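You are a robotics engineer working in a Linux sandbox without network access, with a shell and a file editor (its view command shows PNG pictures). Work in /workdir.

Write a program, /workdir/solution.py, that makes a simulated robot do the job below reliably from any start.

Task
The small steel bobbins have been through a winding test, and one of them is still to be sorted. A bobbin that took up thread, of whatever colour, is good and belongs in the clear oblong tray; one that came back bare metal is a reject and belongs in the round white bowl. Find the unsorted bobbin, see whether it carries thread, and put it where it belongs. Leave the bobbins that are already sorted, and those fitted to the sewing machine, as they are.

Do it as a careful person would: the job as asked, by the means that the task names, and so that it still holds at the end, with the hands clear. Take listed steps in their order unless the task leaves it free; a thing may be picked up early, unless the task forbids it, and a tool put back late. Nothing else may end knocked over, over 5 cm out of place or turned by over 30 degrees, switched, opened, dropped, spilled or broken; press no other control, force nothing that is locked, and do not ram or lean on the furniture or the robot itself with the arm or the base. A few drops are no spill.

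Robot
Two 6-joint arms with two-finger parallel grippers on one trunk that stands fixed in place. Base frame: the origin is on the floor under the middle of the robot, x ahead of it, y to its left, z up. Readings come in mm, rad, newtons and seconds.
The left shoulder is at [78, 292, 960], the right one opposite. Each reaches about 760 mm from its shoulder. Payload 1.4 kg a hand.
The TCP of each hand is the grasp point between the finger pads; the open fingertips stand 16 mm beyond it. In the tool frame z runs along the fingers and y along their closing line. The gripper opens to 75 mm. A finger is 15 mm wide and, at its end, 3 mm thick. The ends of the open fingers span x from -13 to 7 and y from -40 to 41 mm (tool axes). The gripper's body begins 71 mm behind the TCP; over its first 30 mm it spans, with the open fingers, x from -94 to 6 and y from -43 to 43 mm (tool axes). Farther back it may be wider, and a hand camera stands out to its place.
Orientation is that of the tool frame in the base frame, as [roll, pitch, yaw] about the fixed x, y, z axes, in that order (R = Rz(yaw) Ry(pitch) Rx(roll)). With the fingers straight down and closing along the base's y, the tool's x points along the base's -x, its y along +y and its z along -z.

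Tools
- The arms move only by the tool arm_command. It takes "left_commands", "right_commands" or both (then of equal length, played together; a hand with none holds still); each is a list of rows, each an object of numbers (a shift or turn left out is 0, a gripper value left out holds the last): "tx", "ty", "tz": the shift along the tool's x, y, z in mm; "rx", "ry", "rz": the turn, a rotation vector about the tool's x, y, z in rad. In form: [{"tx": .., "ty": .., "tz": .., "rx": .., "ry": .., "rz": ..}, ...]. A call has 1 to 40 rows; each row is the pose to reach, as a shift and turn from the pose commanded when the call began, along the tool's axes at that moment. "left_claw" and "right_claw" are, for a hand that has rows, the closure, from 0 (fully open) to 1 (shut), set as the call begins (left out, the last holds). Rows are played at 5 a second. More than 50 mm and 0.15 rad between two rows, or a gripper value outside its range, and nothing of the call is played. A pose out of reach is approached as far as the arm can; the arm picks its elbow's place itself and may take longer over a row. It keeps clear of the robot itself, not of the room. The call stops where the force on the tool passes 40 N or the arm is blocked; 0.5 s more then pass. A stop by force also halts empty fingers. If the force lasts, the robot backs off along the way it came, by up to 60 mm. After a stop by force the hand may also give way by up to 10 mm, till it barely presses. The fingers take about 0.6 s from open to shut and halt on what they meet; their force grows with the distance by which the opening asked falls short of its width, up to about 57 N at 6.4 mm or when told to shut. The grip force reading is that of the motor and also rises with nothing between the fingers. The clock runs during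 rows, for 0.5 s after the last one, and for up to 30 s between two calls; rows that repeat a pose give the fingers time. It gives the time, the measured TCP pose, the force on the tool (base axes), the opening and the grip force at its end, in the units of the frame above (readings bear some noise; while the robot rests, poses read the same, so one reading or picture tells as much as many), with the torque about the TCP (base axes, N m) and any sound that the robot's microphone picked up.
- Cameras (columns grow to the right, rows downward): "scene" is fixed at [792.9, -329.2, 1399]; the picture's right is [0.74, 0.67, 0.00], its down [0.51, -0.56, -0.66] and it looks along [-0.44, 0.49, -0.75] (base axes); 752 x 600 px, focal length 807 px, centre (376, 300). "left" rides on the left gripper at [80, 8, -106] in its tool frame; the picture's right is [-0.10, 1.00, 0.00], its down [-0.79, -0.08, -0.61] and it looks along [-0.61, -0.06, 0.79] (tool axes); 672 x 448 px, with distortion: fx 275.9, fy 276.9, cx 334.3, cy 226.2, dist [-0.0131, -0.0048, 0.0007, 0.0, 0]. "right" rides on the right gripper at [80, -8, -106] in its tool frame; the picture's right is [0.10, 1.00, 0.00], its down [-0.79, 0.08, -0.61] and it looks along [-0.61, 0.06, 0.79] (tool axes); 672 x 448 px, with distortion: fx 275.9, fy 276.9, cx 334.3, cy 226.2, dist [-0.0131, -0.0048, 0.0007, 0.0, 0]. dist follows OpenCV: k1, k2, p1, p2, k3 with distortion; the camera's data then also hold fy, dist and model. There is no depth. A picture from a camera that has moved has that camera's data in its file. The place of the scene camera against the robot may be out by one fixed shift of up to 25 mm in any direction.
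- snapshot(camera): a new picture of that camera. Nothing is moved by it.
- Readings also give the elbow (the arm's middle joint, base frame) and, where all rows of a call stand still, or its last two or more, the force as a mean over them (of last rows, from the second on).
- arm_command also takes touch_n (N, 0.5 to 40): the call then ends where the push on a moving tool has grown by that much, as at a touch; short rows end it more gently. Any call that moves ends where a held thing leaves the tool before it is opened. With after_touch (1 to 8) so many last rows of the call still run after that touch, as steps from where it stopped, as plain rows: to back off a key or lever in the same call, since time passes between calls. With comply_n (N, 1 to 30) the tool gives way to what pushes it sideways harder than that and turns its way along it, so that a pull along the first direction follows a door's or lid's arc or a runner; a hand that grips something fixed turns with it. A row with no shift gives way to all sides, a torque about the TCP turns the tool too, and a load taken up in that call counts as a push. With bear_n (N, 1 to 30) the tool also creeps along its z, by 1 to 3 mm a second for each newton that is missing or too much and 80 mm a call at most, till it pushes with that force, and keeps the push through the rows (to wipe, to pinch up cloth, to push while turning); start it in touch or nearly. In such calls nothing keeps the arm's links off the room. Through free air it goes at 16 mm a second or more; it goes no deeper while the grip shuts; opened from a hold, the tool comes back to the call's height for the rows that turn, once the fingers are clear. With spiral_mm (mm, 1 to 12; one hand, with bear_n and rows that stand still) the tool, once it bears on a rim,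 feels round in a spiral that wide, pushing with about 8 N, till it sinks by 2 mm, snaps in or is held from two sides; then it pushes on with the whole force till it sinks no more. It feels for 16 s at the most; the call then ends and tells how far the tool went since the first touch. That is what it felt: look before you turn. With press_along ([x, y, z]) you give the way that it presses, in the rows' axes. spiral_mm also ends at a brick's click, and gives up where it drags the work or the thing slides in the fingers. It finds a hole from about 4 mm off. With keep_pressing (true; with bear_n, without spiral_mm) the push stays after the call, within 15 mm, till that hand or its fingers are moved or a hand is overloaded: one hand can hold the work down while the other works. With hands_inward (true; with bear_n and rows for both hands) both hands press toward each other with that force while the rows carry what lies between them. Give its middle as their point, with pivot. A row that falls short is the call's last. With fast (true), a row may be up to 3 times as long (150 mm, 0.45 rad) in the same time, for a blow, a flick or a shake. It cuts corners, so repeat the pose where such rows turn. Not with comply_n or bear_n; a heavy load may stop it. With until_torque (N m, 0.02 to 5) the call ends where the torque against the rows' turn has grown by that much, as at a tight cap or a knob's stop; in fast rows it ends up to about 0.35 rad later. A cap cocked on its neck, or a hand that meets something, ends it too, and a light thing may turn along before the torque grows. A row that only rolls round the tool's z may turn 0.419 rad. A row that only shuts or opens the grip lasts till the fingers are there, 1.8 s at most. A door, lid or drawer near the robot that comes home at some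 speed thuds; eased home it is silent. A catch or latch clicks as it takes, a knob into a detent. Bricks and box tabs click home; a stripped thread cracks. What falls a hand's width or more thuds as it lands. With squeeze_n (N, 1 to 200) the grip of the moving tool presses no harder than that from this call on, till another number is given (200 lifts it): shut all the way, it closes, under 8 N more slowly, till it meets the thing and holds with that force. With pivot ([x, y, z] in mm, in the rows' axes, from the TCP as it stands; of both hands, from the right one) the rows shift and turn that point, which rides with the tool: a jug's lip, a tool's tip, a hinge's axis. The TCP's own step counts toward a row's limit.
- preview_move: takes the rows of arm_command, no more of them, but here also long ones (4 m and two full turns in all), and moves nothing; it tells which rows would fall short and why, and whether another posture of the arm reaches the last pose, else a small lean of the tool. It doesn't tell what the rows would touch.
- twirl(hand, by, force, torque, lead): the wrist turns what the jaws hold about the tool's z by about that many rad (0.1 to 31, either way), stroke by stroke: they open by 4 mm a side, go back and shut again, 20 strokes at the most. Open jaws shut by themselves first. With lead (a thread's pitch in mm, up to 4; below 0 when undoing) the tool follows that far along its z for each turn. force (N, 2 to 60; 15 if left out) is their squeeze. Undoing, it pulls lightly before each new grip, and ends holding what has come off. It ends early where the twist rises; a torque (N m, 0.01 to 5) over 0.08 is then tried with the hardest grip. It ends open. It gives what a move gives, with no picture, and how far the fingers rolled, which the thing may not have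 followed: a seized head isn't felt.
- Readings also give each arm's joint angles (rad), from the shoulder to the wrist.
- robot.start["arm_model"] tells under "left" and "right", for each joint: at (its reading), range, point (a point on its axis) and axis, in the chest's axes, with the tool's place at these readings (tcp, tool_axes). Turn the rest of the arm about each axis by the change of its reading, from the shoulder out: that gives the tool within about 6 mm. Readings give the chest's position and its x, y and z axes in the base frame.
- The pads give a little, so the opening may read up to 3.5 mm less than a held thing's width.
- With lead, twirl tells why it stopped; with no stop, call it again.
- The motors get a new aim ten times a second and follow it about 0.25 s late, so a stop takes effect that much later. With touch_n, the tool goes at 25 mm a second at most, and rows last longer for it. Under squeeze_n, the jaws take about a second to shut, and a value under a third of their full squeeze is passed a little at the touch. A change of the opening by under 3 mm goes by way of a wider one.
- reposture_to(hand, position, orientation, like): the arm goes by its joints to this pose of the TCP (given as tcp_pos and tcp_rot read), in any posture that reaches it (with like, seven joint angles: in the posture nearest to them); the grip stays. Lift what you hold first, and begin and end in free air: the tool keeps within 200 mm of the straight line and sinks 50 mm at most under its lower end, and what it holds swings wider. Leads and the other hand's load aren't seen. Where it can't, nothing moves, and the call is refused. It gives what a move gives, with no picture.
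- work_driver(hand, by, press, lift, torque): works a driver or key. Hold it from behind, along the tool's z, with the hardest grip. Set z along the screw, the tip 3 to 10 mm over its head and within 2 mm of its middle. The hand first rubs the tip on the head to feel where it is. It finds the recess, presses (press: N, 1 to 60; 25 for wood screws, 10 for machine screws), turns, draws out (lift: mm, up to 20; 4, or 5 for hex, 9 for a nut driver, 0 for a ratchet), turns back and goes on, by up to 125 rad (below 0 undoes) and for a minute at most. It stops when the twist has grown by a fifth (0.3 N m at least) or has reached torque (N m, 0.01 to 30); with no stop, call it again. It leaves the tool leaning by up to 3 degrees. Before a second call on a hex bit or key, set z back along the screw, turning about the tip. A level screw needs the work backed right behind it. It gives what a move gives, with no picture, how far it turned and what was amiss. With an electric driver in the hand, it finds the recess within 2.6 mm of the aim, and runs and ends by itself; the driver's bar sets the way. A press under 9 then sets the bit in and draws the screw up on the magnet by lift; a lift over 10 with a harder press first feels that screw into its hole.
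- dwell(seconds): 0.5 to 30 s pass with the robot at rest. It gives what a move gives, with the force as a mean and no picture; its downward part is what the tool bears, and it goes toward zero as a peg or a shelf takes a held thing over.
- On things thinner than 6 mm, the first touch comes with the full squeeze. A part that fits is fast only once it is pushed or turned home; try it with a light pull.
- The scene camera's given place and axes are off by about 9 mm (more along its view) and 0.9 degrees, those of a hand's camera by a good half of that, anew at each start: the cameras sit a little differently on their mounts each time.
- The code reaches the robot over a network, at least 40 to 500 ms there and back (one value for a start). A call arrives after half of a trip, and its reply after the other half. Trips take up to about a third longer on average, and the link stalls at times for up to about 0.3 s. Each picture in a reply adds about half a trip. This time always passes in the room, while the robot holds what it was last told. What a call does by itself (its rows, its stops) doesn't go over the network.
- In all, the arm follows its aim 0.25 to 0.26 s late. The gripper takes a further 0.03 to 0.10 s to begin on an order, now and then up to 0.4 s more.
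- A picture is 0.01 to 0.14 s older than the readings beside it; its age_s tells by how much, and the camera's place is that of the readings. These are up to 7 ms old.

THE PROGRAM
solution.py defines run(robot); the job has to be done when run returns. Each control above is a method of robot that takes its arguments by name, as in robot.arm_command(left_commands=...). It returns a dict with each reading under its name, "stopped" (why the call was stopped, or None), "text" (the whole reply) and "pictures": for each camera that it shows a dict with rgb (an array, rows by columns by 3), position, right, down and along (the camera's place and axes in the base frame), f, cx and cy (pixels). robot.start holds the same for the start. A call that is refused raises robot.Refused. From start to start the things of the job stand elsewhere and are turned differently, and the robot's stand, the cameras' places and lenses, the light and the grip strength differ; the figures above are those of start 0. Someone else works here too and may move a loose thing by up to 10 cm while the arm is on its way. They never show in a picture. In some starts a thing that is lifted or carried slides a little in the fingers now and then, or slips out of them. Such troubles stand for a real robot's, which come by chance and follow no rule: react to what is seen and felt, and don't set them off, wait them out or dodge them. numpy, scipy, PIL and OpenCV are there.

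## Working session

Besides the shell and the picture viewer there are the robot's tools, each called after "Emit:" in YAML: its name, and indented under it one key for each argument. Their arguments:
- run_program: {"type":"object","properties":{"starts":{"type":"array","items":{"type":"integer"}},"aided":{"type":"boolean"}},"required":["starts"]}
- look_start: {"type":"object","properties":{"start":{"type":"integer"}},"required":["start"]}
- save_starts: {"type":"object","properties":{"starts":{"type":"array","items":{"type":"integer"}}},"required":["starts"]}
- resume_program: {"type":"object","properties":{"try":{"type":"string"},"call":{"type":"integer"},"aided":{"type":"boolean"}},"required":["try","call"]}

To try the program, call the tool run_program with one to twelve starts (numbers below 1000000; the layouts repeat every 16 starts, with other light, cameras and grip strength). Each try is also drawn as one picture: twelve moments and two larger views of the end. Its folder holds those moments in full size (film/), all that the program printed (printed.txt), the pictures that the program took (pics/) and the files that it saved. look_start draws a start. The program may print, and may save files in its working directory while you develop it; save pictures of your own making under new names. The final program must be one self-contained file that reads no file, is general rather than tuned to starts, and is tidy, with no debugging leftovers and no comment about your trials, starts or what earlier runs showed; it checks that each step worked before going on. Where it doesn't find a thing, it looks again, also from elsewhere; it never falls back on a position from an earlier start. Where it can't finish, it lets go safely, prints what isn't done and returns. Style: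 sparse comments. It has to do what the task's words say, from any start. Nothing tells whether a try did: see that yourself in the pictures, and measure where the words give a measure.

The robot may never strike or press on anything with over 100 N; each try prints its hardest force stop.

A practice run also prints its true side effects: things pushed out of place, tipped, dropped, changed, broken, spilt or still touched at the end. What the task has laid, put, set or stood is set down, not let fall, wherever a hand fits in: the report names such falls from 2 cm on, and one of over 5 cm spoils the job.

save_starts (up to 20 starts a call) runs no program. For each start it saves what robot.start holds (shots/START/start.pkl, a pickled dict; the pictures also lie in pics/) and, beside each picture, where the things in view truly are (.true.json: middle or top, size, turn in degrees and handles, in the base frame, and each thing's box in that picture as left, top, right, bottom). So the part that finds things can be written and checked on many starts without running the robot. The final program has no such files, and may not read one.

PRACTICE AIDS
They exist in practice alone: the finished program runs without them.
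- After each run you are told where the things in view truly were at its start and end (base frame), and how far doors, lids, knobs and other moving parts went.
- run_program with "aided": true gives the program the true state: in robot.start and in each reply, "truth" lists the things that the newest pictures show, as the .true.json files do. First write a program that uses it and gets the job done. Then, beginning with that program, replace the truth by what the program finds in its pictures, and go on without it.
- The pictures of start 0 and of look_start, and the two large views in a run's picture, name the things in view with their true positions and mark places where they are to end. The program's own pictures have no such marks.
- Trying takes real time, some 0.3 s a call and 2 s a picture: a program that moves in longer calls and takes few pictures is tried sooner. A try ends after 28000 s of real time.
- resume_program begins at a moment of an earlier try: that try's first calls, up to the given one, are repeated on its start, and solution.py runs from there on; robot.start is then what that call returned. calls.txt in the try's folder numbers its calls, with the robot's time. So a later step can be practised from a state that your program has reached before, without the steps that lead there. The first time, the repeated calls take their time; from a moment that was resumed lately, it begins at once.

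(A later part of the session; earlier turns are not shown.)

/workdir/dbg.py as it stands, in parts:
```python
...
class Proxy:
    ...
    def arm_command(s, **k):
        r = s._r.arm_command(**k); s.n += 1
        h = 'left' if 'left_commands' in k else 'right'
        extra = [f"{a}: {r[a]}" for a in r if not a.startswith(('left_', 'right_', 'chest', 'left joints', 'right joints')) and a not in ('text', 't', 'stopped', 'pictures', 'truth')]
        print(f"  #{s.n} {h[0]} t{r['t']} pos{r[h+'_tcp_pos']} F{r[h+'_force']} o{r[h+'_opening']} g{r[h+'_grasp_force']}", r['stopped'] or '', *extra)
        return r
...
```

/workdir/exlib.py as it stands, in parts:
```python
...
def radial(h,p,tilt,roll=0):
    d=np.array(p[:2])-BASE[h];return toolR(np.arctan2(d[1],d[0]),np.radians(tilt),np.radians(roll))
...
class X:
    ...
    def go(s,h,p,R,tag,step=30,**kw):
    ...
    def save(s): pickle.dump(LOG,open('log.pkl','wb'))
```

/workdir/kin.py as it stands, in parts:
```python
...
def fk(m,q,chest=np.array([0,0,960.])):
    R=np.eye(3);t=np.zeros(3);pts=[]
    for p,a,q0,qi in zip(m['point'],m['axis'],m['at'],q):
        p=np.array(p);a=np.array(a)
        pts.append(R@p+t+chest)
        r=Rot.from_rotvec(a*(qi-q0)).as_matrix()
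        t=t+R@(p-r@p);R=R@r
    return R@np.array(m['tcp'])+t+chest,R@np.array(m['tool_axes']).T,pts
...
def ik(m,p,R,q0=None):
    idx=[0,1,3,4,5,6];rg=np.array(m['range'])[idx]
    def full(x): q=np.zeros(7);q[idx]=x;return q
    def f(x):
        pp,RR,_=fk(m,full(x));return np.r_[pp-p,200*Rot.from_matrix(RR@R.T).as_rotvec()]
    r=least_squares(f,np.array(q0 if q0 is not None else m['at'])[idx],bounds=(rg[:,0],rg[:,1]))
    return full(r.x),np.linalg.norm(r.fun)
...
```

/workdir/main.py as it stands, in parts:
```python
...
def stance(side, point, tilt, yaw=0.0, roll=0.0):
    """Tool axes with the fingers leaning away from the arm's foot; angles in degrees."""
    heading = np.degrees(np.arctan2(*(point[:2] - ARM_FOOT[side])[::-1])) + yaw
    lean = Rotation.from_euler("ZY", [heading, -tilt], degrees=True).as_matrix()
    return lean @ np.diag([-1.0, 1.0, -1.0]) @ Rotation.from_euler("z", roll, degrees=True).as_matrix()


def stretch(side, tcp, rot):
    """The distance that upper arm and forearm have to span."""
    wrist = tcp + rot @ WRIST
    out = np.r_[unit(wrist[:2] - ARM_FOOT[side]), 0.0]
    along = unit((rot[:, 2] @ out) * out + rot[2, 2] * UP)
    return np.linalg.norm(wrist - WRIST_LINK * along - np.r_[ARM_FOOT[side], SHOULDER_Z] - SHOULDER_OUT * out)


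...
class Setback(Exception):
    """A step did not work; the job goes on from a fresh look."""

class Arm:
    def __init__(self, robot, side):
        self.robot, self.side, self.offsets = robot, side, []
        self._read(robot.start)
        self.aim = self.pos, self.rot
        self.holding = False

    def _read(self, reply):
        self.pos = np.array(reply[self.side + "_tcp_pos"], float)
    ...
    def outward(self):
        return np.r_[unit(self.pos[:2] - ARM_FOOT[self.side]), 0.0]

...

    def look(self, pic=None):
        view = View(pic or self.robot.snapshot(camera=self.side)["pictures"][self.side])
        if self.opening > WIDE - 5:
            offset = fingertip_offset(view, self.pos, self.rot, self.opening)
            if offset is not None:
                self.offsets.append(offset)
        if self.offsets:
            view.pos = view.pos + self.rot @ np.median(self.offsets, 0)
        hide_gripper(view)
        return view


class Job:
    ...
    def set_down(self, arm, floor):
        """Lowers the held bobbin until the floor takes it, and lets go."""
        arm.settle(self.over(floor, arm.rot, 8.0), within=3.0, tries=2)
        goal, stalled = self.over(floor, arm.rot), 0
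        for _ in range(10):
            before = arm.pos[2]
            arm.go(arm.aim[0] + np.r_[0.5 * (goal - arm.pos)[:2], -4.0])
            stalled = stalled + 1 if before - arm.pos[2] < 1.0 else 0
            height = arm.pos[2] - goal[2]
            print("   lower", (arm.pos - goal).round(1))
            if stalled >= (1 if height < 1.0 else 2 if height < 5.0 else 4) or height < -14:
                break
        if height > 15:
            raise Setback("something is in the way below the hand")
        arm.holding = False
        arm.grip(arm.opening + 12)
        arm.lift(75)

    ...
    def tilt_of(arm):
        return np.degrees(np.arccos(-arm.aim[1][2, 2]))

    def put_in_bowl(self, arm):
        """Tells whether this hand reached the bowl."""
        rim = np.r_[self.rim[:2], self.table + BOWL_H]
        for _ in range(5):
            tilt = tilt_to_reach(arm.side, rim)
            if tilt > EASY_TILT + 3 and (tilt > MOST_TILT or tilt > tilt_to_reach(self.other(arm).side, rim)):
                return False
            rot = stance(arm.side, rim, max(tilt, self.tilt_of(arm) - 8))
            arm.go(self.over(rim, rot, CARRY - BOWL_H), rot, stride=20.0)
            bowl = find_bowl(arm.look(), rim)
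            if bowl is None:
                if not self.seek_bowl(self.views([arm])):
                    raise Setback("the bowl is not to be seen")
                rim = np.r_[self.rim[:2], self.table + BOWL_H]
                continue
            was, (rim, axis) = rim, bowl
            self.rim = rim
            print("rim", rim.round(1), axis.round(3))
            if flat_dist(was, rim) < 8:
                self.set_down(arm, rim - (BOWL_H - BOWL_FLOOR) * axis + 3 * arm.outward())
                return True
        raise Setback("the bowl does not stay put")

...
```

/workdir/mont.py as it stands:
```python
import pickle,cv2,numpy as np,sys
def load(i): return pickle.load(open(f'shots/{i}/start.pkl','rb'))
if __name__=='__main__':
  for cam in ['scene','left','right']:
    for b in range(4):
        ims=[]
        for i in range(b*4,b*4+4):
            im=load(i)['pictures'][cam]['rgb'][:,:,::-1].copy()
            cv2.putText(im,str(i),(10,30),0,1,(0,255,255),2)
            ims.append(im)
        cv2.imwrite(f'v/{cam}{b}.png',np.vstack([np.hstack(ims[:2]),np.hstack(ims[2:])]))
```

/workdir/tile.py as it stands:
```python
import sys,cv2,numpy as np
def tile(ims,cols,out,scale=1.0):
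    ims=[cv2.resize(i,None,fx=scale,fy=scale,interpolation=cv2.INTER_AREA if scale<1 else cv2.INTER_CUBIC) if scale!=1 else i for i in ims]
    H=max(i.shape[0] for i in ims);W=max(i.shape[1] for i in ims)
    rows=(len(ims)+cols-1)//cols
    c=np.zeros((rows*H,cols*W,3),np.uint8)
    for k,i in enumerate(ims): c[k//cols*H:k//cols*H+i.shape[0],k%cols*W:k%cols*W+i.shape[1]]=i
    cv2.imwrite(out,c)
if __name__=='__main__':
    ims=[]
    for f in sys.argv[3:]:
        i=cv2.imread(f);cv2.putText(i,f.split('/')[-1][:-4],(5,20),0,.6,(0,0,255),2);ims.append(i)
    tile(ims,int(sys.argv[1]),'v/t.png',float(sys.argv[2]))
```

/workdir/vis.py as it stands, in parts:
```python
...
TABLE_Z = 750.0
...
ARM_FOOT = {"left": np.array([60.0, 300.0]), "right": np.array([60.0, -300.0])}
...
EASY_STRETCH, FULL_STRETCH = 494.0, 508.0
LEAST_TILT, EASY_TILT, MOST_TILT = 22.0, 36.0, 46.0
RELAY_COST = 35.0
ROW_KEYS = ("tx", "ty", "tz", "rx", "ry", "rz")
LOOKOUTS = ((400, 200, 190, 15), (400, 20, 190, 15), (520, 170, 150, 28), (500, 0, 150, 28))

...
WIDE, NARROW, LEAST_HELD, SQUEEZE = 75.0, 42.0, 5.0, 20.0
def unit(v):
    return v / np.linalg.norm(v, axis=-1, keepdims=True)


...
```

View /workdir/v/t.png

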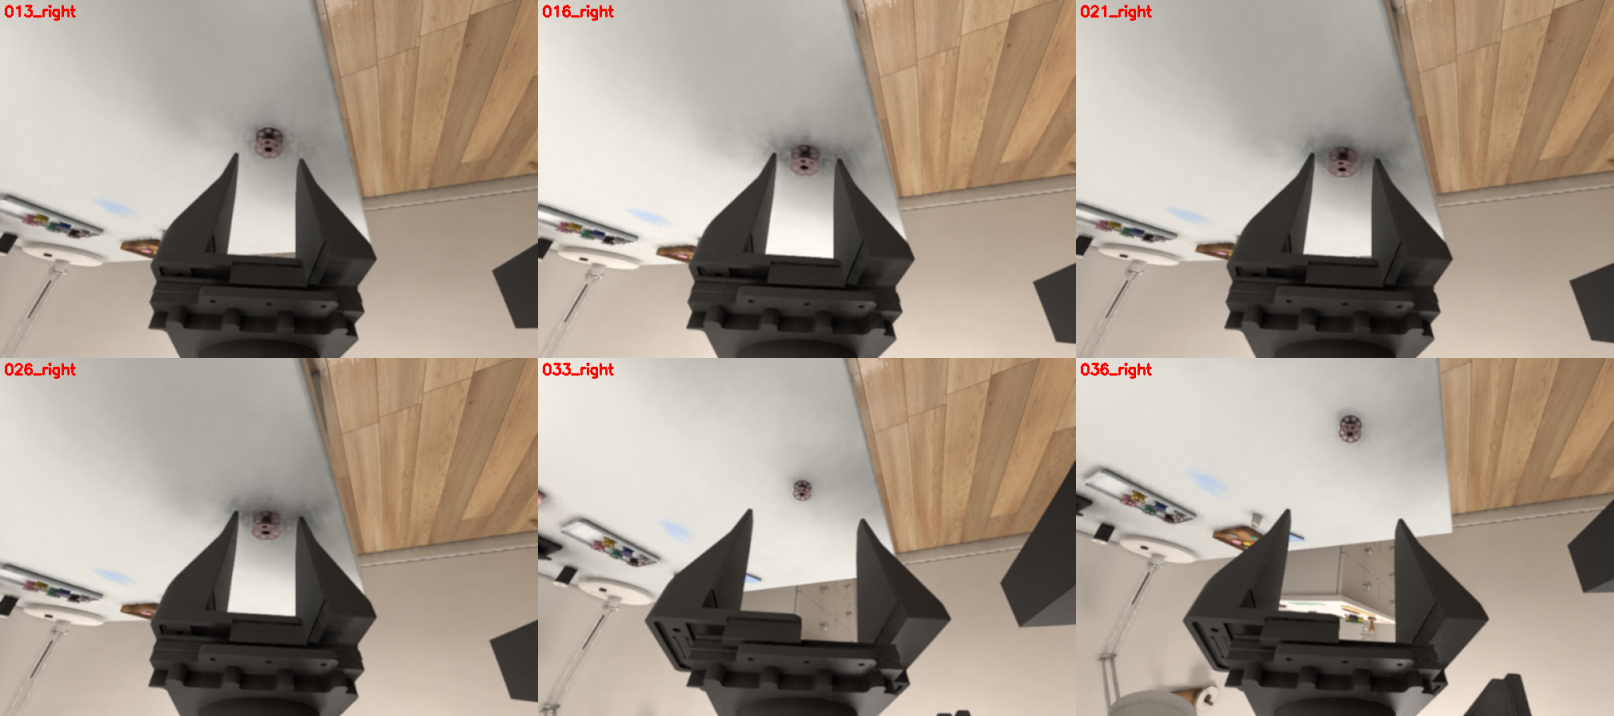

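```bash
cd /workdir; cat kin.py | head -60; cat exlib.py | head -70
```

```text
import numpy as np
from scipy.spatial.transform import Rotation as Rot
from scipy.optimize import least_squares
from mont import load
def fk(m,q,chest=np.array([0,0,960.])):
    R=np.eye(3);t=np.zeros(3);pts=[]
    for p,a,q0,qi in zip(m['point'],m['axis'],m['at'],q):
        p=np.array(p);a=np.array(a)
        pts.append(R@p+t+chest)
        r=Rot.from_rotvec(a*(qi-q0)).as_matrix()
        t=t+R@(p-r@p);R=R@r
    return R@np.array(m['tcp'])+t+chest,R@np.array(m['tool_axes']).T,pts
def toolR(az,tilt,roll=0):
    return Rot.from_euler('z',az).as_matrix()@Rot.from_euler('y',-tilt).as_matrix()@np.diag([-1,1,-1.])@Rot.from_euler('z',roll).as_matrix()
def ik(m,p,R,q0=None):
    idx=[0,1,3,4,5,6];rg=np.array(m['range'])[idx]
    def full(x): q=np.zeros(7);q[idx]=x;return q
    def f(x):
        pp,RR,_=fk(m,full(x));return np.r_[pp-p,200*Rot.from_matrix(RR@R.T).as_rotvec()]
    r=least_squares(f,np.array(q0 if q0 is not None else m['at'])[idx],bounds=(rg[:,0],rg[:,1]))
    return full(r.x),np.linalg.norm(r.fun)
if __name__=='__main__':
    s=load(0)
    m=s['arm_model']['left']
    for i in [3,7]:
        s2=load(i)
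        for h in ['left','right']:
            p,R,_=fk(s['arm_model'][h],s2[h+'_joint angles']);print(p.round(1),s2[h+'_tcp_pos'],np.abs(R-Rot.from_euler('xyz',s2[h+'_tcp_rot']).as_matrix()).max())
    for z in [765,830,900]:
      for tilt in [-10,0,10,20,30,35,40,45,50,60,70]:
        ok=[]
        for r in range(150,800,10):
            q,e=ik(m,np.array([60+r,300,z]),toolR(0,np.radians(tilt)))
            if e<0.5: ok.append((r,q))
        R=toolR(0,np.radians(tilt))
        print(z,tilt,ok[0][0],ok[-1][0],[ (r,q[3].round(2)) for r,q in ok[-1:-6:-2]],'cam',(R@[80,8,-106]).round(0))
import numpy as np, pickle
from scipy.spatial.transform import Rotation as Rot
BASE={'left':np.array([60,300.]),'right':np.array([60,-300.])}
def toolR(az,tilt,roll=0):
    return Rot.from_euler('z',az).as_matrix()@Rot.from_euler('y',-tilt).as_matrix()@np.diag([-1,1,-1.])@Rot.from_euler('z',roll).as_matrix()
def radial(h,p,tilt,roll=0):
    d=np.array(p[:2])-BASE[h];return toolR(np.arctan2(d[1],d[0]),np.radians(tilt),np.radians(roll))
LOG=[]
class X:
    def __init__(s,robot):
        s.robot=robot;s.r=robot.start;s.cmd={h:s.pose(h) for h in BASE};LOG.append(('start',s.r,dict(s.cmd)))
    def pose(s,h):
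        r=s.r;return np.array(r[h+'_tcp_pos']),Rot.from_euler('xyz',r[h+'_tcp_rot']).as_matrix()
    def go(s,h,p,R,tag,step=30,**kw):
        p0,R0=s.cmd[h]
        d=R0.T@(np.array(p,float)-p0);w=Rot.from_matrix(R0.T@R).as_rotvec()
        n=int(max(1,np.ceil(np.linalg.norm(d)/step),np.ceil(np.linalg.norm(w)/.1)))
        rows=[dict(zip(['tx','ty','tz','rx','ry','rz'],map(float,np.r_[d,w]*k/n))) for k in list(range(1,n+1))+[n]]
        r=s.robot.arm_command(**{h+'_commands':rows},**kw)
        s.cmd[h]=(np.array(p,float),R);s.r=r;LOG.append((tag,r,dict(s.cmd)))
        p,R=s.pose(h)
        print(tag,r['t'],'err',(p-s.cmd[h][0]).round(1),'pos',p,'F',r[h+'_force'],'open',r[h+'_opening'],r[h+'_grasp_force'],r['stopped'] or '')
        return r
    def snap(s,c,tag=''):
        r=s.robot.snapshot(camera=c);LOG.append(('snap_'+c+'_'+tag,r,dict(s.cmd)));return r
    def true(s,name,r=None):
        return np.array([t for t in (r or s.robot.start)['truth'] if t['name']==name and 'centre' in t][0]['centre'])
    def save(s): pickle.dump(LOG,open('log.pkl','wb'))
```

```bash
cd /workdir; cp solution.py dev_ok1.py; cp exlib.py solution.py; cat >> solution.py <<'E'
def run(robot):
    import io, contextlib
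    x=X(robot);h='left'
    buf=io.StringIO()
    with contextlib.redirect_stdout(buf):
        p=np.array([520,300,930.]);R=radial(h,p,22)
        x.go(h,p,R,'start')
        def d(dx,dz,tag,step=15):
            x.go(h,x.cmd[h][0]+[dx,0,dz],R,tag,step=step)
        d(0,-40,'dn40');d(0,0,'stay');d(0,0,'stay')
        d(-4,-2,'in4');d(0,0,'stay');d(-4,0,'in4');d(0,-4,'dn4');d(0,-4,'dn4');d(4,0,'out4');d(4,0,'out4');d(0,-4,'dn4');d(0,-4,'dn4');d(0,-4,'dn4')
        d(0,4,'up4');d(0,4,'up4');d(0,4,'up4');d(0,4,'up4');d(0,4,'up4');d(0,4,'up4');d(0,30,'up30');d(0,0,'stay')
        d(0,-40,'dn40',5);d(0,0,'stay');d(0,-18,'dn18',3);d(0,0,'stay');d(0,-18,'dn18',15);d(0,0,'stay');d(0,-18,'dn18',15);d(0,0,'stay')
    x.save()
E
cat > j.py <<'E'
import pickle,sys,numpy as np
from kin import *
L=pickle.load(open(sys.argv[1]+'/log.pkl','rb'));m=L[0][1]['arm_model']['left']
np.set_printoptions(suppress=True,linewidth=150)
q0=None
for tag,r,cmd in L[1:]:
    q=np.array(r['left_joint angles']);p,R=cmd['left']
    pf,Rf,_=fk(m,q);pr=np.array(r['left_tcp_pos'])
    qc,e=ik(m,p+pf-pr,R,q)
    print(tag.ljust(6),(pr-p).round(1),'lag mrad',((q-qc)[[0,1,3,4,5]]*1000).round(0),'dq',None if q0 is None else ((q-q0)[[1,3,4]]*1000).round(0),r['left_force'])
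    q0=q
E
```

```text
(no output)
```

Emit:
run_program:
  starts: [29]
  aided: true

```text
start 29: the program ran to its end; ended at 41 s after 30 calls; force stops 0; side effects: none; picture: runs/010_start29/film.png
truly, at the start (base frame, mm): empty bobbin middle [508.0, 197.0, 756.0], turned 99.0 degrees; bead bowl top [444.0, 44.0, 754.0], turned 44.0 degrees; bead bowl middle [444.0, 44.0, 771.0], turned 44.0 degrees; thimble middle [650.0, 340.0, 760.0], turned -90.0 degrees; marking chalk middle [648.0, 431.0, 753.0], turned -70.0 degrees; button tray middle [750.0, 410.0, 757.0], turned -90.0 degrees; bobbin of yellow thread middle [779.0, 221.0, 760.0], turned -42.0 degrees
truly, at the end (base frame, mm): empty bobbin middle [508.0, 197.0, 756.0], turned 99.0 degrees; bead bowl top [444.0, 44.0, 754.0], turned 44.0 degrees; thimble middle [650.0, 340.0, 760.0], turned -90.0 degrees; marking chalk middle [648.0, 431.0, 753.0], turned -70.0 degrees; button tray middle [750.0, 410.0, 757.0], turned -90.0 degrees; bead bowl middle [444.0, 44.0, 771.0], turned 44.0 degrees; bobbin of yellow thread middle [779.0, 221.0, 760.0], turned -42.0 degrees; bobbin tray middle [795.0, 235.0, 755.0], turned -90.0 degrees; pin dish middle [780.0, 80.0, 756.0], turned -90.0 degrees
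```

```bash
cd /workdir; cp dev_ok1.py solution.py; python3 j.py runs/010_start29
```

```text
start  [-1.9 -0.3  1.9] lag mrad [ 2. -7.  3.  5.  5.] dq None [-7.2, -1.3, -1.3]
dn40   [ 1.2 -0.9  7.5] lag mrad [  4. -13.  -8.   8.   8.] dq [  16.  117. -147.] [-0.1, -0.6, 1.6]
stay   [ 1.1 -0.9  7.4] lag mrad [  4. -13.  -7.   7.   8.] dq [0. 0. 0.] [0.8, -0.8, 1.6]
stay   [ 1.1 -0.9  7.3] lag mrad [  4. -13.  -7.   7.   8.] dq [0. 0. 0.] [-0.6, -0.2, 2.0]
in4    [-0.3 -0.5  0.7] lag mrad [ 3.  0. -4.  6.  7.] dq [  0.  32. -17.] [1.4, 0.0, 2.2]
stay   [-0.3 -0.5  0.6] lag mrad [ 3.  0. -4.  6.  7.] dq [0. 0. 0.] [3.2, -0.4, 0.3]
in4    [-1.7 -0.7 -6. ] lag mrad [ 4. 14. -2.  4.  8.] dq [-2. 26. -9.] [4.8, -0.2, -0.5]
dn4    [-0.7 -0.9 -3.8] lag mrad [ 4. 12. -6.  6.  8.] dq [  0.   9. -14.] [5.3, 0.3, 0.1]
dn4    [-0.9 -0.6 -2.6] lag mrad [ 4.  7. -1.  3.  7.] dq [  0.  12. -16.] [4.2, 0.2, 0.5]
out4   [-1.3 -0.6  0.4] lag mrad [ 3. -7.  9. -4.  5.] dq [  2. -14.   2.] [-3.0, -0.5, -1.4]
out4   [-0.7 -0.4  3.1] lag mrad [  3. -16.  15. -11.   7.] dq [  8. -23.   5.] [-4.8, -0.2, 0.2]
dn4    [-0.6 -0.5  4.5] lag mrad [  3. -11.  -0.   6.   7.] dq [ 6.  2. -1.] [-4.0, 0.3, 0.6]
dn4    [ 1.6 -0.6  7.6] lag mrad [  4. -13.  -7.   7.   7.] dq [  1.   4. -14.] [-0.8, 0.0, 2.6]
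dn4    [ 1.  -0.4  6.8] lag mrad [  2. -14.  -4.   6.   5.] dq [  6.  10. -14.] [-0.9, -0.3, 2.0]
up4    [ 0.1 -0.3  2.8] lag mrad [ 2. -8.  3. -1.  5.] dq [0. 0. 5.] [-3.6, 0.1, -0.1]
up4    [-1.  -0.6  0.1] lag mrad [ 4. -7. 12. -8.  7.] dq [-2. -5. 10.] [-3.8, -0.7, -0.2]
up4    [-1.8 -0.4 -1.9] lag mrad [ 2. -4. 14. -8.  5.] dq [ 0. -9. 14.] [-3.1, 0.1, -0.5]
up4    [-1.8 -0.3 -3.4] lag mrad [ 2.  1. 11. -7.  5.] dq [  0. -10.  14.] [-2.9, -0.6, -1.3]
up4    [-2.8 -0.5 -5.5] lag mrad [ 3.  5. 12. -5.  5.] dq [ 0. -9. 16.] [-2.0, -0.9, -2.2]
up4    [-1.3 -0.1 -5.2] lag mrad [  2.   5.  12. -10.   5.] dq [ -2. -16.  12.] [1.3, -1.2, -0.7]
up30   [-0.9 -0.7 -8.7] lag mrad [ 3. 15.  8. -8.  5.] dq [-10. -91. 110.] [3.6, 0.0, -0.7]
stay   [-0.9 -0.7 -8.6] lag mrad [ 3. 14.  9. -9.  5.] dq [ 0. -1.  0.] [1.6, 0.8, -0.8]
dn40   [ 0.7 -0.1  5. ] lag mrad [ 2. -9. -4.  4.  5.] dq [   3.  106. -132.] [1.1, 0.3, 0.9]
stay   [ 0.6 -0.1  4.9] lag mrad [  2. -10.  -3.   4.   5.] dq [0. 0. 0.] [0.7, 0.5, 1.7]
dn18   [ 1.4 -0.1  6.8] lag mrad [  2. -14.  -3.   3.   5.] dq [ 16.  42. -63.] [0.2, -1.0, 1.5]
stay   [ 1.4 -0.1  6.7] lag mrad [  2. -14.  -3.   3.   5.] dq [0. 0. 0.] [-1.8, 0.0, 2.4]
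dn18   [ 1.5 -0.4  6.4] lag mrad [  2. -13.  -4.   5.   5.] dq [ 23.  42. -63.] [0.0, -1.1, 1.8]
stay   [ 1.4 -0.4  6.3] lag mrad [  2. -13.  -3.   4.   5.] dq [0. 0. 0.] [0.8, -0.8, 1.5]
dn18   [ 1.8 -0.2  6.4] lag mrad [  2. -13.  -4.   5.   5.] dq [ 28.  30. -58.] [-1.0, -0.2, 2.4]
stay   [ 1.8 -0.4  6.4] lag mrad [  2. -13.  -4.   5.   5.] dq [0. 0. 0.] [-0.5, -0.5, 1.9]
```

```bash
cd /workdir; ls runs/003_start0/pics | grep png | tr '\n' ' '; python3 - <<'E'
import pickle
L=pickle.load(open('runs/003_start0/log.pkl','rb'))
print([ (i,l[0]) for i,l in enumerate(L) if l[0].startswith('snap')])
E
python3 tile.py 3 0.8 $(ls runs/003_start0/pics/*left.png | tail -6)
```

```text
000_left.png 000_right.png 000_scene.png 004_right.png 005_scene.png 007_right.png 008_scene.png 012_right.png 014_right.png 016_right.png 021_left.png 024_left.png 026_left.png [(3, 'snap_right_side'), (4, 'snap_scene_'), (6, 'snap_right_side'), (7, 'snap_scene_'), (10, 'snap_right_bowl'), (12, 'snap_right_bowl'), (14, 'snap_right_bowl'), (18, 'snap_left_tray'), (20, 'snap_left_tray'), (22, 'snap_left_tray')]
```

View /workdir/v/t.png

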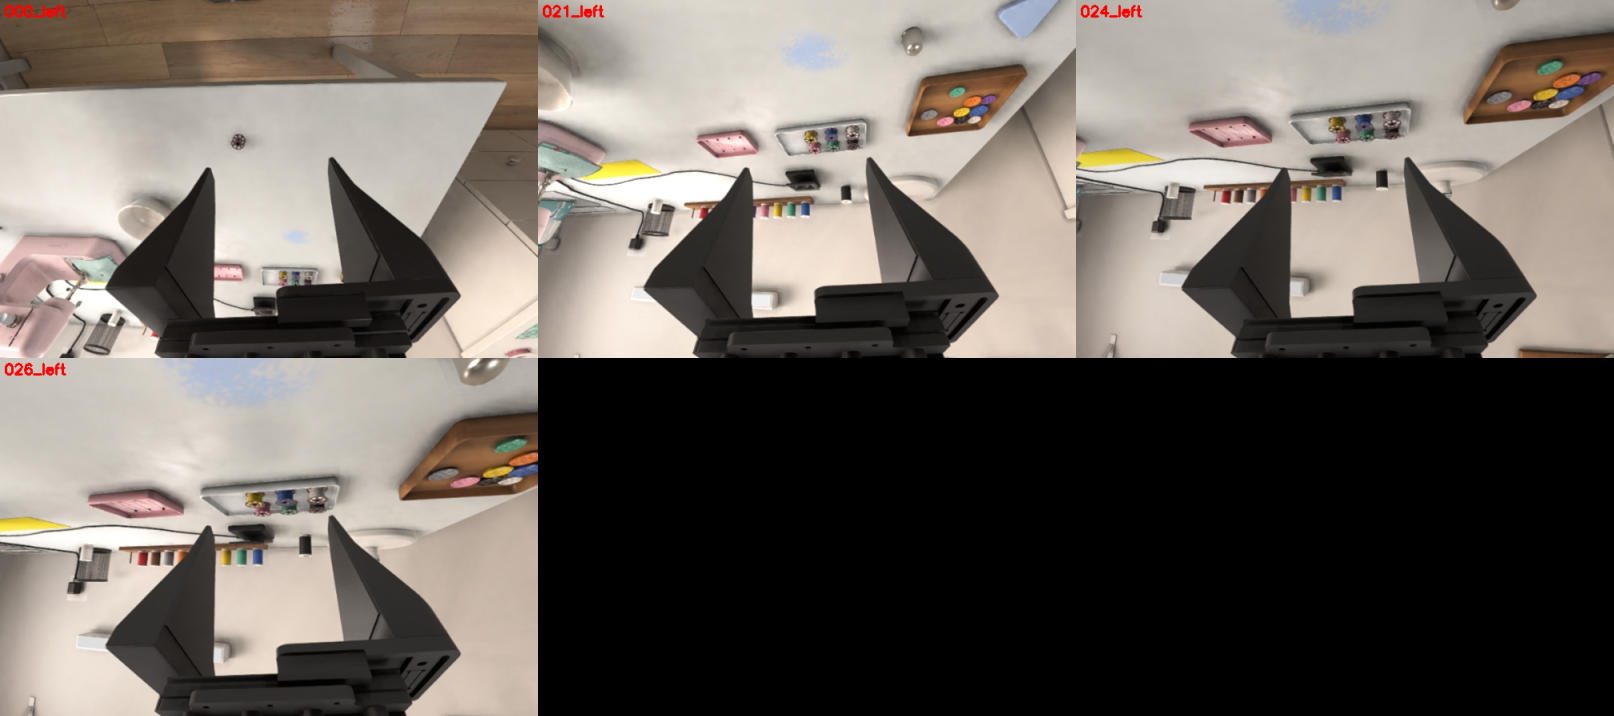

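```bash
cd /workdir; python3 - <<'E'
from mont import load
import numpy as np
s=load(0)
for h in ['left','right']:
  for k,v in s['arm_model'][h].items(): print(h,k,np.array(v).round(2).tolist())
print(list(s))
E
```

```text
left at [0.39, 0.4, 0.0, 1.47, 1.27, 1.56, 0.39]
left range [[-2.58, 3.02], [-1.54, 2.06], [0.0, 0.0], [0.03, 3.05], [-1.54, 1.54], [0.03, 3.11], [-2.06, 2.06]]
left point [[60.0, 300.0, -40.9], [78.5, 292.3, 0.0], [78.5, 292.3, 0.0], [172.8, 253.0, 243.4], [405.3, 156.2, 228.5], [441.9, 140.9, 154.6], [405.5, 155.8, 119.2]]
left axis [[0.0, 0.0, -1.0], [0.38, 0.92, 0.0], [0.0, 0.0, 0.0], [0.38, 0.92, 0.0], [0.38, 0.92, 0.0], [0.92, -0.38, 0.0], [0.0, 0.01, 1.0]]Traceback (most recent call last):
  File "<stdin>", line 5, in <module>
numpy._core._exceptions._UFuncOutputCastingError: Cannot cast ufunc 'multiply' output from dtype('float64') to dtype('bool') with casting rule 'same_kind'
```

```bash
cd /workdir; python3 - <<'E'
from mont import load
import numpy as np
s=load(0)
for k,v in s['arm_model']['left'].items(): print(k,v if k not in('at','range','point','axis') else '')
print(list(s['arm_model']), list(s))
print(s['arm_model']['left']['axis'])
E
```

```text
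at 
range 
point 
axis 
slides [False, False, False, False, False, False, False]
tcp [361.5, 155.0, -11.8]
tool_axes [[-1.0, 0.005, 0.0001], [0.005, 1.0, -0.0082], [-0.0001, -0.0082, -1.0]]
['left', 'right'] ['stopped', 'text', 't', 'left_tcp_pos', 'left_tcp_rot', 'left_force', 'left_wrist_torque', 'left_opening', 'left_grasp_force', 'left_joint angles', 'left_elbow', 'right_tcp_pos', 'right_tcp_rot', 'right_force', 'right_wrist_torque', 'right_opening', 'right_grasp_force', 'right_joint angles', 'right_elbow', 'chest position', 'chest axes', 'pictures', 'arm_model']
[[0.0, 0.0, -1.0], [0.3845, 0.9231, 0.0], [0.0, 0.0, 0.0], [0.3845, 0.9231, 0.0], [0.3845, 0.9231, 0.0], [0.9231, -0.3845, 0.003], [0.0001, 0.0082, 1.0]]
```

```bash
cd /workdir; python3 - <<'E'
import re
s=open('main.py').read()
a=s.index('class Arm:'); b=s.index('    def look(self, pic=None):')
new='''def twist(start, end):
    """The shift and turn, in base axes, from one (position, axes) to another."""
    return np.r_[end[0] - start[0], Rotation.from_matrix(end[1] @ start[1].T).as_rotvec()]


class Arm:
    def __init__(self, robot, side):
        self.robot, self.side = robot, side
        self.offsets, self.holding = [], False
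        self._read(robot.start)
        self.aim, self.attitude = (self.pos, self.rot), self.rot

    def _read(self, reply):
        self.pos = np.array(reply[self.side + "_tcp_pos"], float)
        self.rot = Rotation.from_euler("xyz", reply[self.side + "_tcp_rot"]).as_matrix()
        self.joints = np.array(reply[self.side + "_joint angles"], float)
        self.opening = float(reply[self.side + "_opening"])

    def _jacobian(self):
        model = self.robot.start["arm_model"][self.side]
        turn, shift, lines = np.eye(3), np.zeros(3), []
        for point, axis, angle in zip(np.array(model["point"]), np.array(model["axis"]), self.joints - model["at"]):
            lines.append((turn @ point + shift, turn @ axis))
            step = Rotation.from_rotvec(angle * axis).as_matrix()
            turn, shift = turn @ step, shift + turn @ (point - step @ point)
        tcp = turn @ model["tcp"] + shift
        return np.array([np.r_[np.cross(axis, tcp - point), axis] for point, axis in lines]).T

    def _lead(self, way):
        """How far the command has to run ahead, as each joint trails it by its play."""
        jacobian = self._jacobian()
        turns = np.linalg.lstsq(jacobian, way, rcond=None)[0]
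        return jacobian @ (PLAY * np.clip(turns / 0.003, -1, 1))

    def move(self, pos, rot=None, stride=30.0, opening=None, rest=1, **options):
        """Goes in a straight line; tells whether nothing stopped it."""
        self.attitude = self.attitude if rot is None else rot
        way = twist((self.pos, self.rot), (pos, self.attitude))
        count = int(np.ceil(max(np.linalg.norm(way[:3]) / stride, np.linalg.norm(way[3:]) / 0.08, 1)))
        t = np.arange(1, min(count, 34) + 1) / min(count, 34)
        shares = np.r_[t - 0.45 * np.sin(2 * np.pi * t) / (2 * np.pi), np.ones(rest)]
        path = [(self.pos + step[:3], Rotation.from_rotvec(step[3:]).as_matrix() @ self.rot)
                for step in np.outer(shares, way) + self._lead(way)]
        rows = [(twist(self.aim, pose).reshape(2, 3) @ self.aim[1]).ravel() for pose in path]
        options[self.side + "_commands"] = [dict(zip(ROW_KEYS, row.tolist())) for row in rows]
        if opening is not None:
            options[self.side + "_claw"] = 1 - opening / WIDE
        reply = self.robot.arm_command(**options)
        self._read(reply)
        cut = bool(reply["stopped"]) or "out of reach" in reply["text"] or np.linalg.norm(self.pos - pos) > 30
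        self.aim = (self.pos, self.rot) if cut else path[-1]
        DEBUG(self, way, pos)
        if self.holding and self.opening < LEAST_HELD:
            self.holding = False
            raise Setback("the bobbin slipped out")
        return not cut

    def go(self, pos, rot=None, **options):
        if not self.move(pos, rot, **options):
            raise Setback(f"the {self.side} arm did not get there")

    def settle(self, pos, within=2.0, tries=3):
        """Moves on until the readings, not just the command, are at the place."""
        target = pos
        for attempt in range(tries):
            self.go(target, stride=15.0)
            if np.linalg.norm(pos - self.pos) < within:
                break
            target = target + 0.5 * (pos - self.pos)

    def grip(self, opening, **options):
        self.move(self.pos, self.rot, opening=opening, rest=4, **options)

    def within_reach(self, tcp, rot, limit=EASY_STRETCH):
        inward = np.r_[unit(ARM_FOOT[self.side] - tcp[:2]), 0.0]
        steps = (tcp + k * inward for k in range(0, 150, 3))
        return next((p for p in steps if stretch(self.side, p, rot) < limit), tcp)

    def rise(self, height, stride=30.0):
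        if self.pos[2] < TABLE_Z + height - 10:
            target = np.r_[self.pos[:2], TABLE_Z + height]
            self.move(self.within_reach(target, self.attitude, FULL_STRETCH), stride=stride)

    def lift(self, height):
        self.rise(self.pos[2] + height - TABLE_Z, 12.0)

    def park(self):
        target = np.r_[ARM_FOOT[self.side] * [1, 1.2] + [210, 0], 970.0]
        if np.linalg.norm(self.pos - target) > 40:
            self.rise(130)
            self.move(target, stance(self.side, target, 5))

'''
s=s[:a]+new+s[b:]
s=s.replace("arm.aim[1]","arm.attitude").replace(" + 3 * arm.outward()","")
s=s.replace("arm.go(arm.aim[0] + np.r_[0.5 * (goal - arm.pos)[:2], -4.0])","arm.go(np.r_[goal[:2], arm.pos[2] - 4.0])")
open('main.py','w').write(s)
v=open('vis.py').read()
v=v.replace('RELAY_COST = 35.0\n','RELAY_COST = 35.0\nPLAY = np.array([3.0, 13.0, 0.0, 8.0, 6.0, 5.0, 4.0]) / 1000\n')
open('vis.py','w').write(v)
E
cat >> dbg.py <<'E'
def DEBUG(arm, way, pos):
    J = arm._jacobian()
    lag = np.linalg.lstsq(J, twist((arm.pos, arm.rot), arm.aim), rcond=None)[0]
    turns = np.linalg.lstsq(J, way, rcond=None)[0]
    print("      err", (arm.pos - pos).round(1))
    LAGS.append((arm.side, way, turns, lag, arm.pos - pos, arm.pos, arm.joints))
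    pickle.dump(LAGS, open("lags.pkl", "wb"))
LAGS = []
E
cat vis.py main.py dbg.py > solution.py
```

```text
(no output)
```

Emit:
run_program:
  starts: [22,26,29,35]

```text
start 22: the program ran to its end; ended at 62 s after 37 calls; force stops 0; side effects: none; picture: runs/011_start22/film.png
truly, at the start (base frame, mm): empty bobbin middle [352.0, 151.0, 756.0], turned 149.0 degrees; bead bowl top [428.0, -192.0, 754.0], turned -52.0 degrees; bead bowl middle [428.0, -192.0, 771.0], turned -52.0 degrees; thread tension knob middle [616.0, -300.0, 924.0], turned to 135.0 degrees (shut 0.0, open 270.0); thread take-up lever middle [638.0, -283.0, 942.0], turned to 0.0 degrees (shut 0.0, open 60.0); spindle cap middle [617.0, -349.0, 925.0], turned -90.0 degrees; top thread bobbin middle [625.0, -349.0, 924.0], turned -90.0 degrees; bobbin cover middle [634.0, -270.0, 802.0], slid to 0.0 (shut 0.0, open 34.0); needle bar middle [670.0, -271.0, 854.0], slid to 0.1 (shut 0.0, open 15.0); dotted fabric piece middle [661.0, -236.0, 802.0]; floral fabric piece middle [662.0, -235.0, 800.0]; sewing light button middle [635.0, -392.0, 930.0], slid to -0.0 (shut 0.0, open 2.0); speed switch middle [628.0, -401.0, 905.0], slid to 0.0 (shut 0.0, open 10.0); start and stop button middle [621.0, -400.0, 854.0], slid to -0.0 (shut 0.0, open 2.0); presser foot middle [675.0, -271.0, 820.0], slid to 0.5 (shut 0.0, open 7.0); sewing machine middle [664.0, -321.0, 879.0], turned -90.0 degrees
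truly, at the end (base frame, mm): empty bobbin middle [432.0, -187.0, 760.0], turned 90.0 degrees; bead bowl top [430.0, -192.0, 754.0], turned -52.0 degrees; bead bowl middle [430.0, -192.0, 771.0], turned -52.0 degrees; spindle cap middle [617.0, -349.0, 925.0], turned -90.0 degrees; thread tension knob middle [616.0, -300.0, 924.0], turned to 135.0 degrees (shut 0.0, open 270.0); top thread bobbin middle [625.0, -349.0, 924.0], turned -90.0 degrees; speed switch middle [628.0, -401.0, 905.0], slid to 0.0 (shut 0.0, open 10.0); start and stop button middle [621.0, -400.0, 854.0], slid to -0.0 (shut 0.0, open 2.0); thread take-up lever middle [638.0, -283.0, 942.0], turned to 0.0 degrees (shut 0.0, open 60.0); marking chalk middle [598.0, 381.0, 753.0], turned -70.0 degrees; bobbin cover middle [634.0, -270.0, 802.0], slid to 0.0 (shut 0.0, open 34.0); sewing machine middle [664.0, -321.0, 879.0], turned -90.0 degrees; lint brush middle [591.0, -516.0, 754.0], turned -82.0 degrees; needle bar middle [670.0, -271.0, 854.0], slid to 0.1 (shut 0.0, open 15.0); presser foot middle [675.0, -271.0, 820.0], slid to 0.5 (shut 0.0, open 7.0); dotted fabric piece middle [661.0, -236.0, 802.0]
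truly, parts that move: thread tension knob turns from 0 (shut) to 270 (open) degrees: 135 at the start, 135 to 135 on the way, 135 at the end; thread take-up lever turns from 0 (shut) to 60 (open) degrees: 0 at the start, 0 to 0 on the way, 0 at the end; bobbin cover slides from 0 (shut) to 34 (open) mm: 0 at the start, 0 to 0 on the way, 0 at the end; needle bar slides from 0 (shut) to 15 (open) mm: 0.1 at the start, 0.1 to 0.1 on the way, 0.1 at the end; sewing light button slides from 0 (shut) to 2 (open) mm: -0 at the start, -0 to -0 on the way, -0 at the end; speed switch slides from 0 (shut) to 10 (open) mm: 0 at the start, 0 to 0 on the way, 0 at the end; start and stop button slides from 0 (shut) to 2 (open) mm: -0 at the start, -0 to -0 on the way, -0 at the end; presser foot slides from 0 (shut) to 7 (open) mm: 0.5 at the start, 0.5 to 0.5 on the way, 0.5 at the end
Looking again: the bobbin is no longer where it was | Done.

start 26: the program ran to its end; ended at 83 s after 47 calls; force stops 0; side effects: none; picture: runs/011_start26/film.png
truly, at the start (base frame, mm): empty bobbin middle [519.0, 250.0, 756.0], turned 81.0 degrees; bead bowl top [569.0, -121.0, 754.0], turned -132.0 degrees; bead bowl middle [569.0, -121.0, 771.0], turned -132.0 degrees; thread tension knob middle [666.0, -250.0, 924.0], turned to 135.0 degrees (shut 0.0, open 270.0); spindle cap middle [667.0, -299.0, 925.0], turned -90.0 degrees; top thread bobbin middle [675.0, -299.0, 924.0], turned -90.0 degrees; bobbin cover middle [684.0, -220.0, 802.0], slid to 0.0 (shut 0.0, open 34.0); dotted fabric piece middle [711.0, -186.0, 802.0]; floral fabric piece middle [712.0, -185.0, 800.0]; needle bar middle [720.0, -221.0, 854.0], slid to 0.1 (shut 0.0, open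 15.0); sewing light button middle [685.0, -342.0, 930.0], slid to -0.0 (shut 0.0, open 2.0); speed switch middle [678.0, -351.0, 905.0], slid to 0.0 (shut 0.0, open 10.0); start and stop button middle [671.0, -350.0, 854.0], slid to -0.0 (shut 0.0, open 2.0); presser foot middle [725.0, -221.0, 820.0], slid to 0.5 (shut 0.0, open 7.0)
truly, at the end (base frame, mm): empty bobbin middle [569.0, -127.0, 760.0], turned 32.0 degrees; bead bowl top [570.0, -124.0, 754.0], turned -132.0 degrees; thread tension knob middle [666.0, -250.0, 924.0], turned to 135.0 degrees (shut 0.0, open 270.0); start and stop button middle [671.0, -350.0, 854.0], slid to -0.0 (shut 0.0, open 2.0); bead bowl middle [570.0, -124.0, 771.0], turned -132.0 degrees; thimble middle [650.0, 340.0, 760.0], turned -90.0 degrees; marking chalk middle [648.0, 431.0, 753.0], turned -70.0 degrees; lint brush middle [641.0, -466.0, 754.0], turned -82.0 degrees; handwheel middle [716.0, -393.0, 908.0], turned to -0.0 degrees (shut 0.0, open 360.0)
truly, parts that move: thread tension knob turns from 0 (shut) to 270 (open) degrees: 135 at the start, 135 to 135 on the way, 135 at the end; bobbin cover slides from 0 (shut) to 34 (open) mm: 0 at the start, 0 to 0 on the way, 0 at the end; needle bar slides from 0 (shut) to 15 (open) mm: 0.1 at the start, 0.1 to 0.1 on the way, 0.1 at the end; sewing light button slides from 0 (shut) to 2 (open) mm: -0 at the start, -0 to -0 on the way, -0 at the end; speed switch slides from 0 (shut) to 10 (open) mm: 0 at the start, 0 to 0 on the way, 0 at the end; start and stop button slides from 0 (shut) to 2 (open) mm: -0 at the start, -0 to -0 on the way, -0 at the end; presser foot slides from 0 (shut) to 7 (open) mm: 0.5 at the start, 0.5 to 0.5 on the way, 0.5 at the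 end; presser foot lever turns from 0 (shut) to 75 (open) degrees: -0 at the start, -0 to -0 on the way, -0 at the end
Done.

start 29: the program ran to its end; ended at 49 s after 26 calls; force stops 0; side effects: none; picture: runs/011_start29/film.png
truly, at the start (base frame, mm): empty bobbin middle [508.0, 197.0, 756.0], turned 99.0 degrees; bead bowl top [444.0, 44.0, 754.0], turned 44.0 degrees; bead bowl middle [444.0, 44.0, 771.0], turned 44.0 degrees; thimble middle [650.0, 340.0, 760.0], turned -90.0 degrees; marking chalk middle [648.0, 431.0, 753.0], turned -70.0 degrees; button tray middle [750.0, 410.0, 757.0], turned -90.0 degrees; bobbin of yellow thread middle [779.0, 221.0, 760.0], turned -42.0 degrees
truly, at the end (base frame, mm): empty bobbin middle [442.0, 38.0, 760.0], turned 78.0 degrees; bead bowl top [443.0, 40.0, 754.0], turned 44.0 degrees; bead bowl middle [443.0, 40.0, 771.0], turned 44.0 degrees; sewing light button middle [685.0, -342.0, 930.0], slid to -0.0 (shut 0.0, open 2.0); start and stop button middle [671.0, -350.0, 854.0], slid to -0.0 (shut 0.0, open 2.0); lint brush middle [641.0, -466.0, 754.0], turned -82.0 degrees
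truly, parts that move: thread tension knob turns from 0 (shut) to 270 (open) degrees: 135 at the start, 135 to 135 on the way, 135 at the end; start and stop button slides from 0 (shut) to 2 (open) mm: -0 at the start, -0 to -0 on the way, -0 at the end; thread take-up lever turns from 0 (shut) to 60 (open) degrees: 0 at the start, 0 to 0 on the way, 0 at the end; bobbin cover slides from 0 (shut) to 34 (open) mm: 0 at the start, 0 to 0 on the way, 0 at the end; needle bar slides from 0 (shut) to 15 (open) mm: 0.1 at the start, 0.1 to 0.1 on the way, 0.1 at the end; presser foot slides from 0 (shut) to 7 (open) mm: 0.5 at the start, 0.5 to 0.5 on the way, 0.5 at the end; presser foot lever turns from 0 (shut) to 75 (open) degrees: -0 at the start, -0 to -0 on the way, -0 at the end; sewing light button slides from 0 (shut) to 2 (open) mm: -0 at the start, -0 to -0 on the way, -0 at the end
Done.

start 35: the program ran to its end; ended at 274 s after 136 calls; force stops 0; side effects: none; picture: runs/011_start35/film.png
truly, at the start (base frame, mm): empty bobbin middle [551.0, 116.0, 756.0], turned 147.0 degrees; bead bowl top [498.0, -195.0, 754.0], turned -73.0 degrees; bead bowl middle [498.0, -195.0, 771.0], turned -73.0 degrees; thread tension knob middle [666.0, -350.0, 924.0], turned to 135.0 degrees (shut 0.0, open 270.0)
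truly, at the end (base frame, mm): empty bobbin middle [605.0, 118.0, 756.0], turned 149.0 degrees; bead bowl top [498.0, -195.0, 754.0], turned -73.0 degrees; bead bowl middle [498.0, -195.0, 771.0], turned -73.0 degrees; thread tension knob middle [666.0, -350.0, 924.0], turned to 135.0 degrees (shut 0.0, open 270.0); spindle cap middle [667.0, -399.0, 925.0], turned -90.0 degrees; top thread bobbin middle [675.0, -399.0, 924.0], turned -90.0 degrees; thread take-up lever middle [688.0, -333.0, 942.0], turned to 0.0 degrees (shut 0.0, open 60.0); speed switch middle [678.0, -451.0, 905.0], slid to 0.0 (shut 0.0, open 10.0); start and stop button middle [671.0, -450.0, 854.0], slid to -0.0 (shut 0.0, open 2.0); marking chalk middle [648.0, 331.0, 753.0], turned -70.0 degrees
truly, parts that move: thread tension knob turns from 0 (shut) to 270 (open) degrees: 135 at the start, 135 to 135 on the way, 135 at the end; speed switch slides from 0 (shut) to 10 (open) mm: 0 at the start, 0 to 0 on the way, 0 at the end; sewing light button slides from 0 (shut) to 2 (open) mm: -0 at the start, -0 to -0 on the way, -0 at the end; start and stop button slides from 0 (shut) to 2 (open) mm: -0 at the start, -0 to -0 on the way, -0 at the end; thread take-up lever turns from 0 (shut) to 60 (open) degrees: 0 at the start, 0 to 0 on the way, 0 at the end
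Looking again: the bobbin is no longer where it was | Looking again: the bobbin is no longer where it was | Looking again: the bobbin is no longer where it was | Looking again: the bobbin is no longer where it was | Looking again: the bobbin is no longer where it was | Looking again: the bobbin is no longer where it was | Looking again: the bobbin is no longer where it was | Looking again: the bobbin is no longer where it was | Looking again: the bobbin is no longer where it was | Looking again: the bobbin is no longer where it was | Not done: the bobbin could not be put away
```

```bash
cd /workdir; grep -v "  err" runs/011_start35/full.txt | cut -c1-120 | head -42; P=runs/011_start35/pics; python3 tile.py 3 0.8 $(ls $P/*left.png | sed -n 5,10p)
```

```text
   fit loose_bobbin [543.8 125.8 762.3] [0.007 0.003 1.   ] 0.77 3.45
  #1 r t5.2 pos[271.1, -362.7, 972.4] F[3.0, 0.1, 1.9] o75.3 g0.0 
  #2 l t9.3 pos[536.7, 130.5, 874.4] F[-6.1, 3.0, 0.3] o75.1 g0.1 
  #3 snap left
   fit loose_bobbin [549.3 114.3 749.4] [0.024 0.007 1.   ] 0.89 3.45
  #4 l t13.0 pos[544.8, 116.5, 814.6] F[0.1, 0.5, 1.5] o75.1 g0.0 
  #5 snap left
Looking again: the bobbin is no longer where it was
  #6 l t15.8 pos[544.9, 117.3, 814.8] F[1.6, -0.5, 0.4] o41.8 g0.1 
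  #7 l t17.8 pos[545.5, 117.7, 867.1] F[-0.3, 0.1, -2.8] o41.8 g0.1 
  #8 l t19.7 pos[544.9, 118.2, 866.3] F[-0.4, 0.9, 0.1] o75.2 g0.0 
  #9 snap left
   fit loose_bobbin [603.9 115.9 749.4] [0.043 0.019 0.999] 0.87 3.45
  #10 l t23.4 pos[577.8, 124.7, 870.0] F[-9.8, 2.6, -2.3] o75.2 g0.0 
  #11 snap left
   fit loose_bobbin [604.6 118.3 749.5] [0.028 0.01  1.   ] 0.88 3.45
  #12 l t27.0 pos[600.6, 119.8, 817.7] F[-7.2, 2.7, 0.0] o75.2 g0.1 
  #13 snap left
   fit track [605.5 120.6 751.6] [0.031 0.011 0.999] 0.87 3.45
  #14 l t30.4 pos[600.8, 119.6, 817.8] F[4.5, -1.9, -0.2] o41.9 g0.1 
  #15 l t32.1 pos[600.9, 122.5, 779.4] F[-7.2, 2.2, 1.5] o41.9 g0.2 
  #16 l t33.4 pos[601.0, 121.2, 780.8] F[3.2, -1.1, -2.8] o41.9 g0.0 
  #17 snap left
   fit track [606.  119.9 753.1] [0.029 0.008 1.   ] 0.73 3.45
evidence -1.4045223838382515
  #18 l t36.6 pos[603.1, 120.6, 769.6] F[-5.9, 3.3, 2.4] o41.9 g0.1 
  #19 l t37.8 pos[603.4, 120.7, 768.1] F[-1.2, -0.1, 2.5] o41.9 g0.0 
  #20 snap left
   fit track [604.  121.6 753.4] [ 0.045 -0.004  0.999] 0.46 3.45
miss [-2.6  1.9 -1. ]
  #21 l t40.4 pos[603.2, 121.6, 766.7] F[5.5, -1.3, -1.4] o41.9 g0.0 
  #22 l t41.6 pos[600.7, 121.9, 766.6] F[7.2, -2.2, -1.3] o41.9 g0.5 
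  #23 snap left
Looking again: the bobbin is no longer where it was
  #24 l t44.4 pos[600.7, 121.7, 766.2] F[-3.3, 0.5, 0.0] o41.9 g0.1 
  #25 l t47.3 pos[599.9, 121.7, 870.5] F[-1.5, 1.1, -0.8] o41.9 g0.0 
  #26 l t49.1 pos[600.6, 121.7, 872.5] F[3.2, -2.1, 1.1] o75.0 g0.0 
  #27 snap left
   fit loose_bobbin [603.5 118.3 750.5] [0.027 0.007 1.   ] 0.88 3.45
  #28 l t52.6 pos[582.8, 125.8, 866.4] F[13.6, -5.1, 0.5] o75.0 g0.1 
  #29 snap left
   fit loose_bobbin [603.6 116.  750.5] [0.031 0.009 0.999] 0.89 3.45
```

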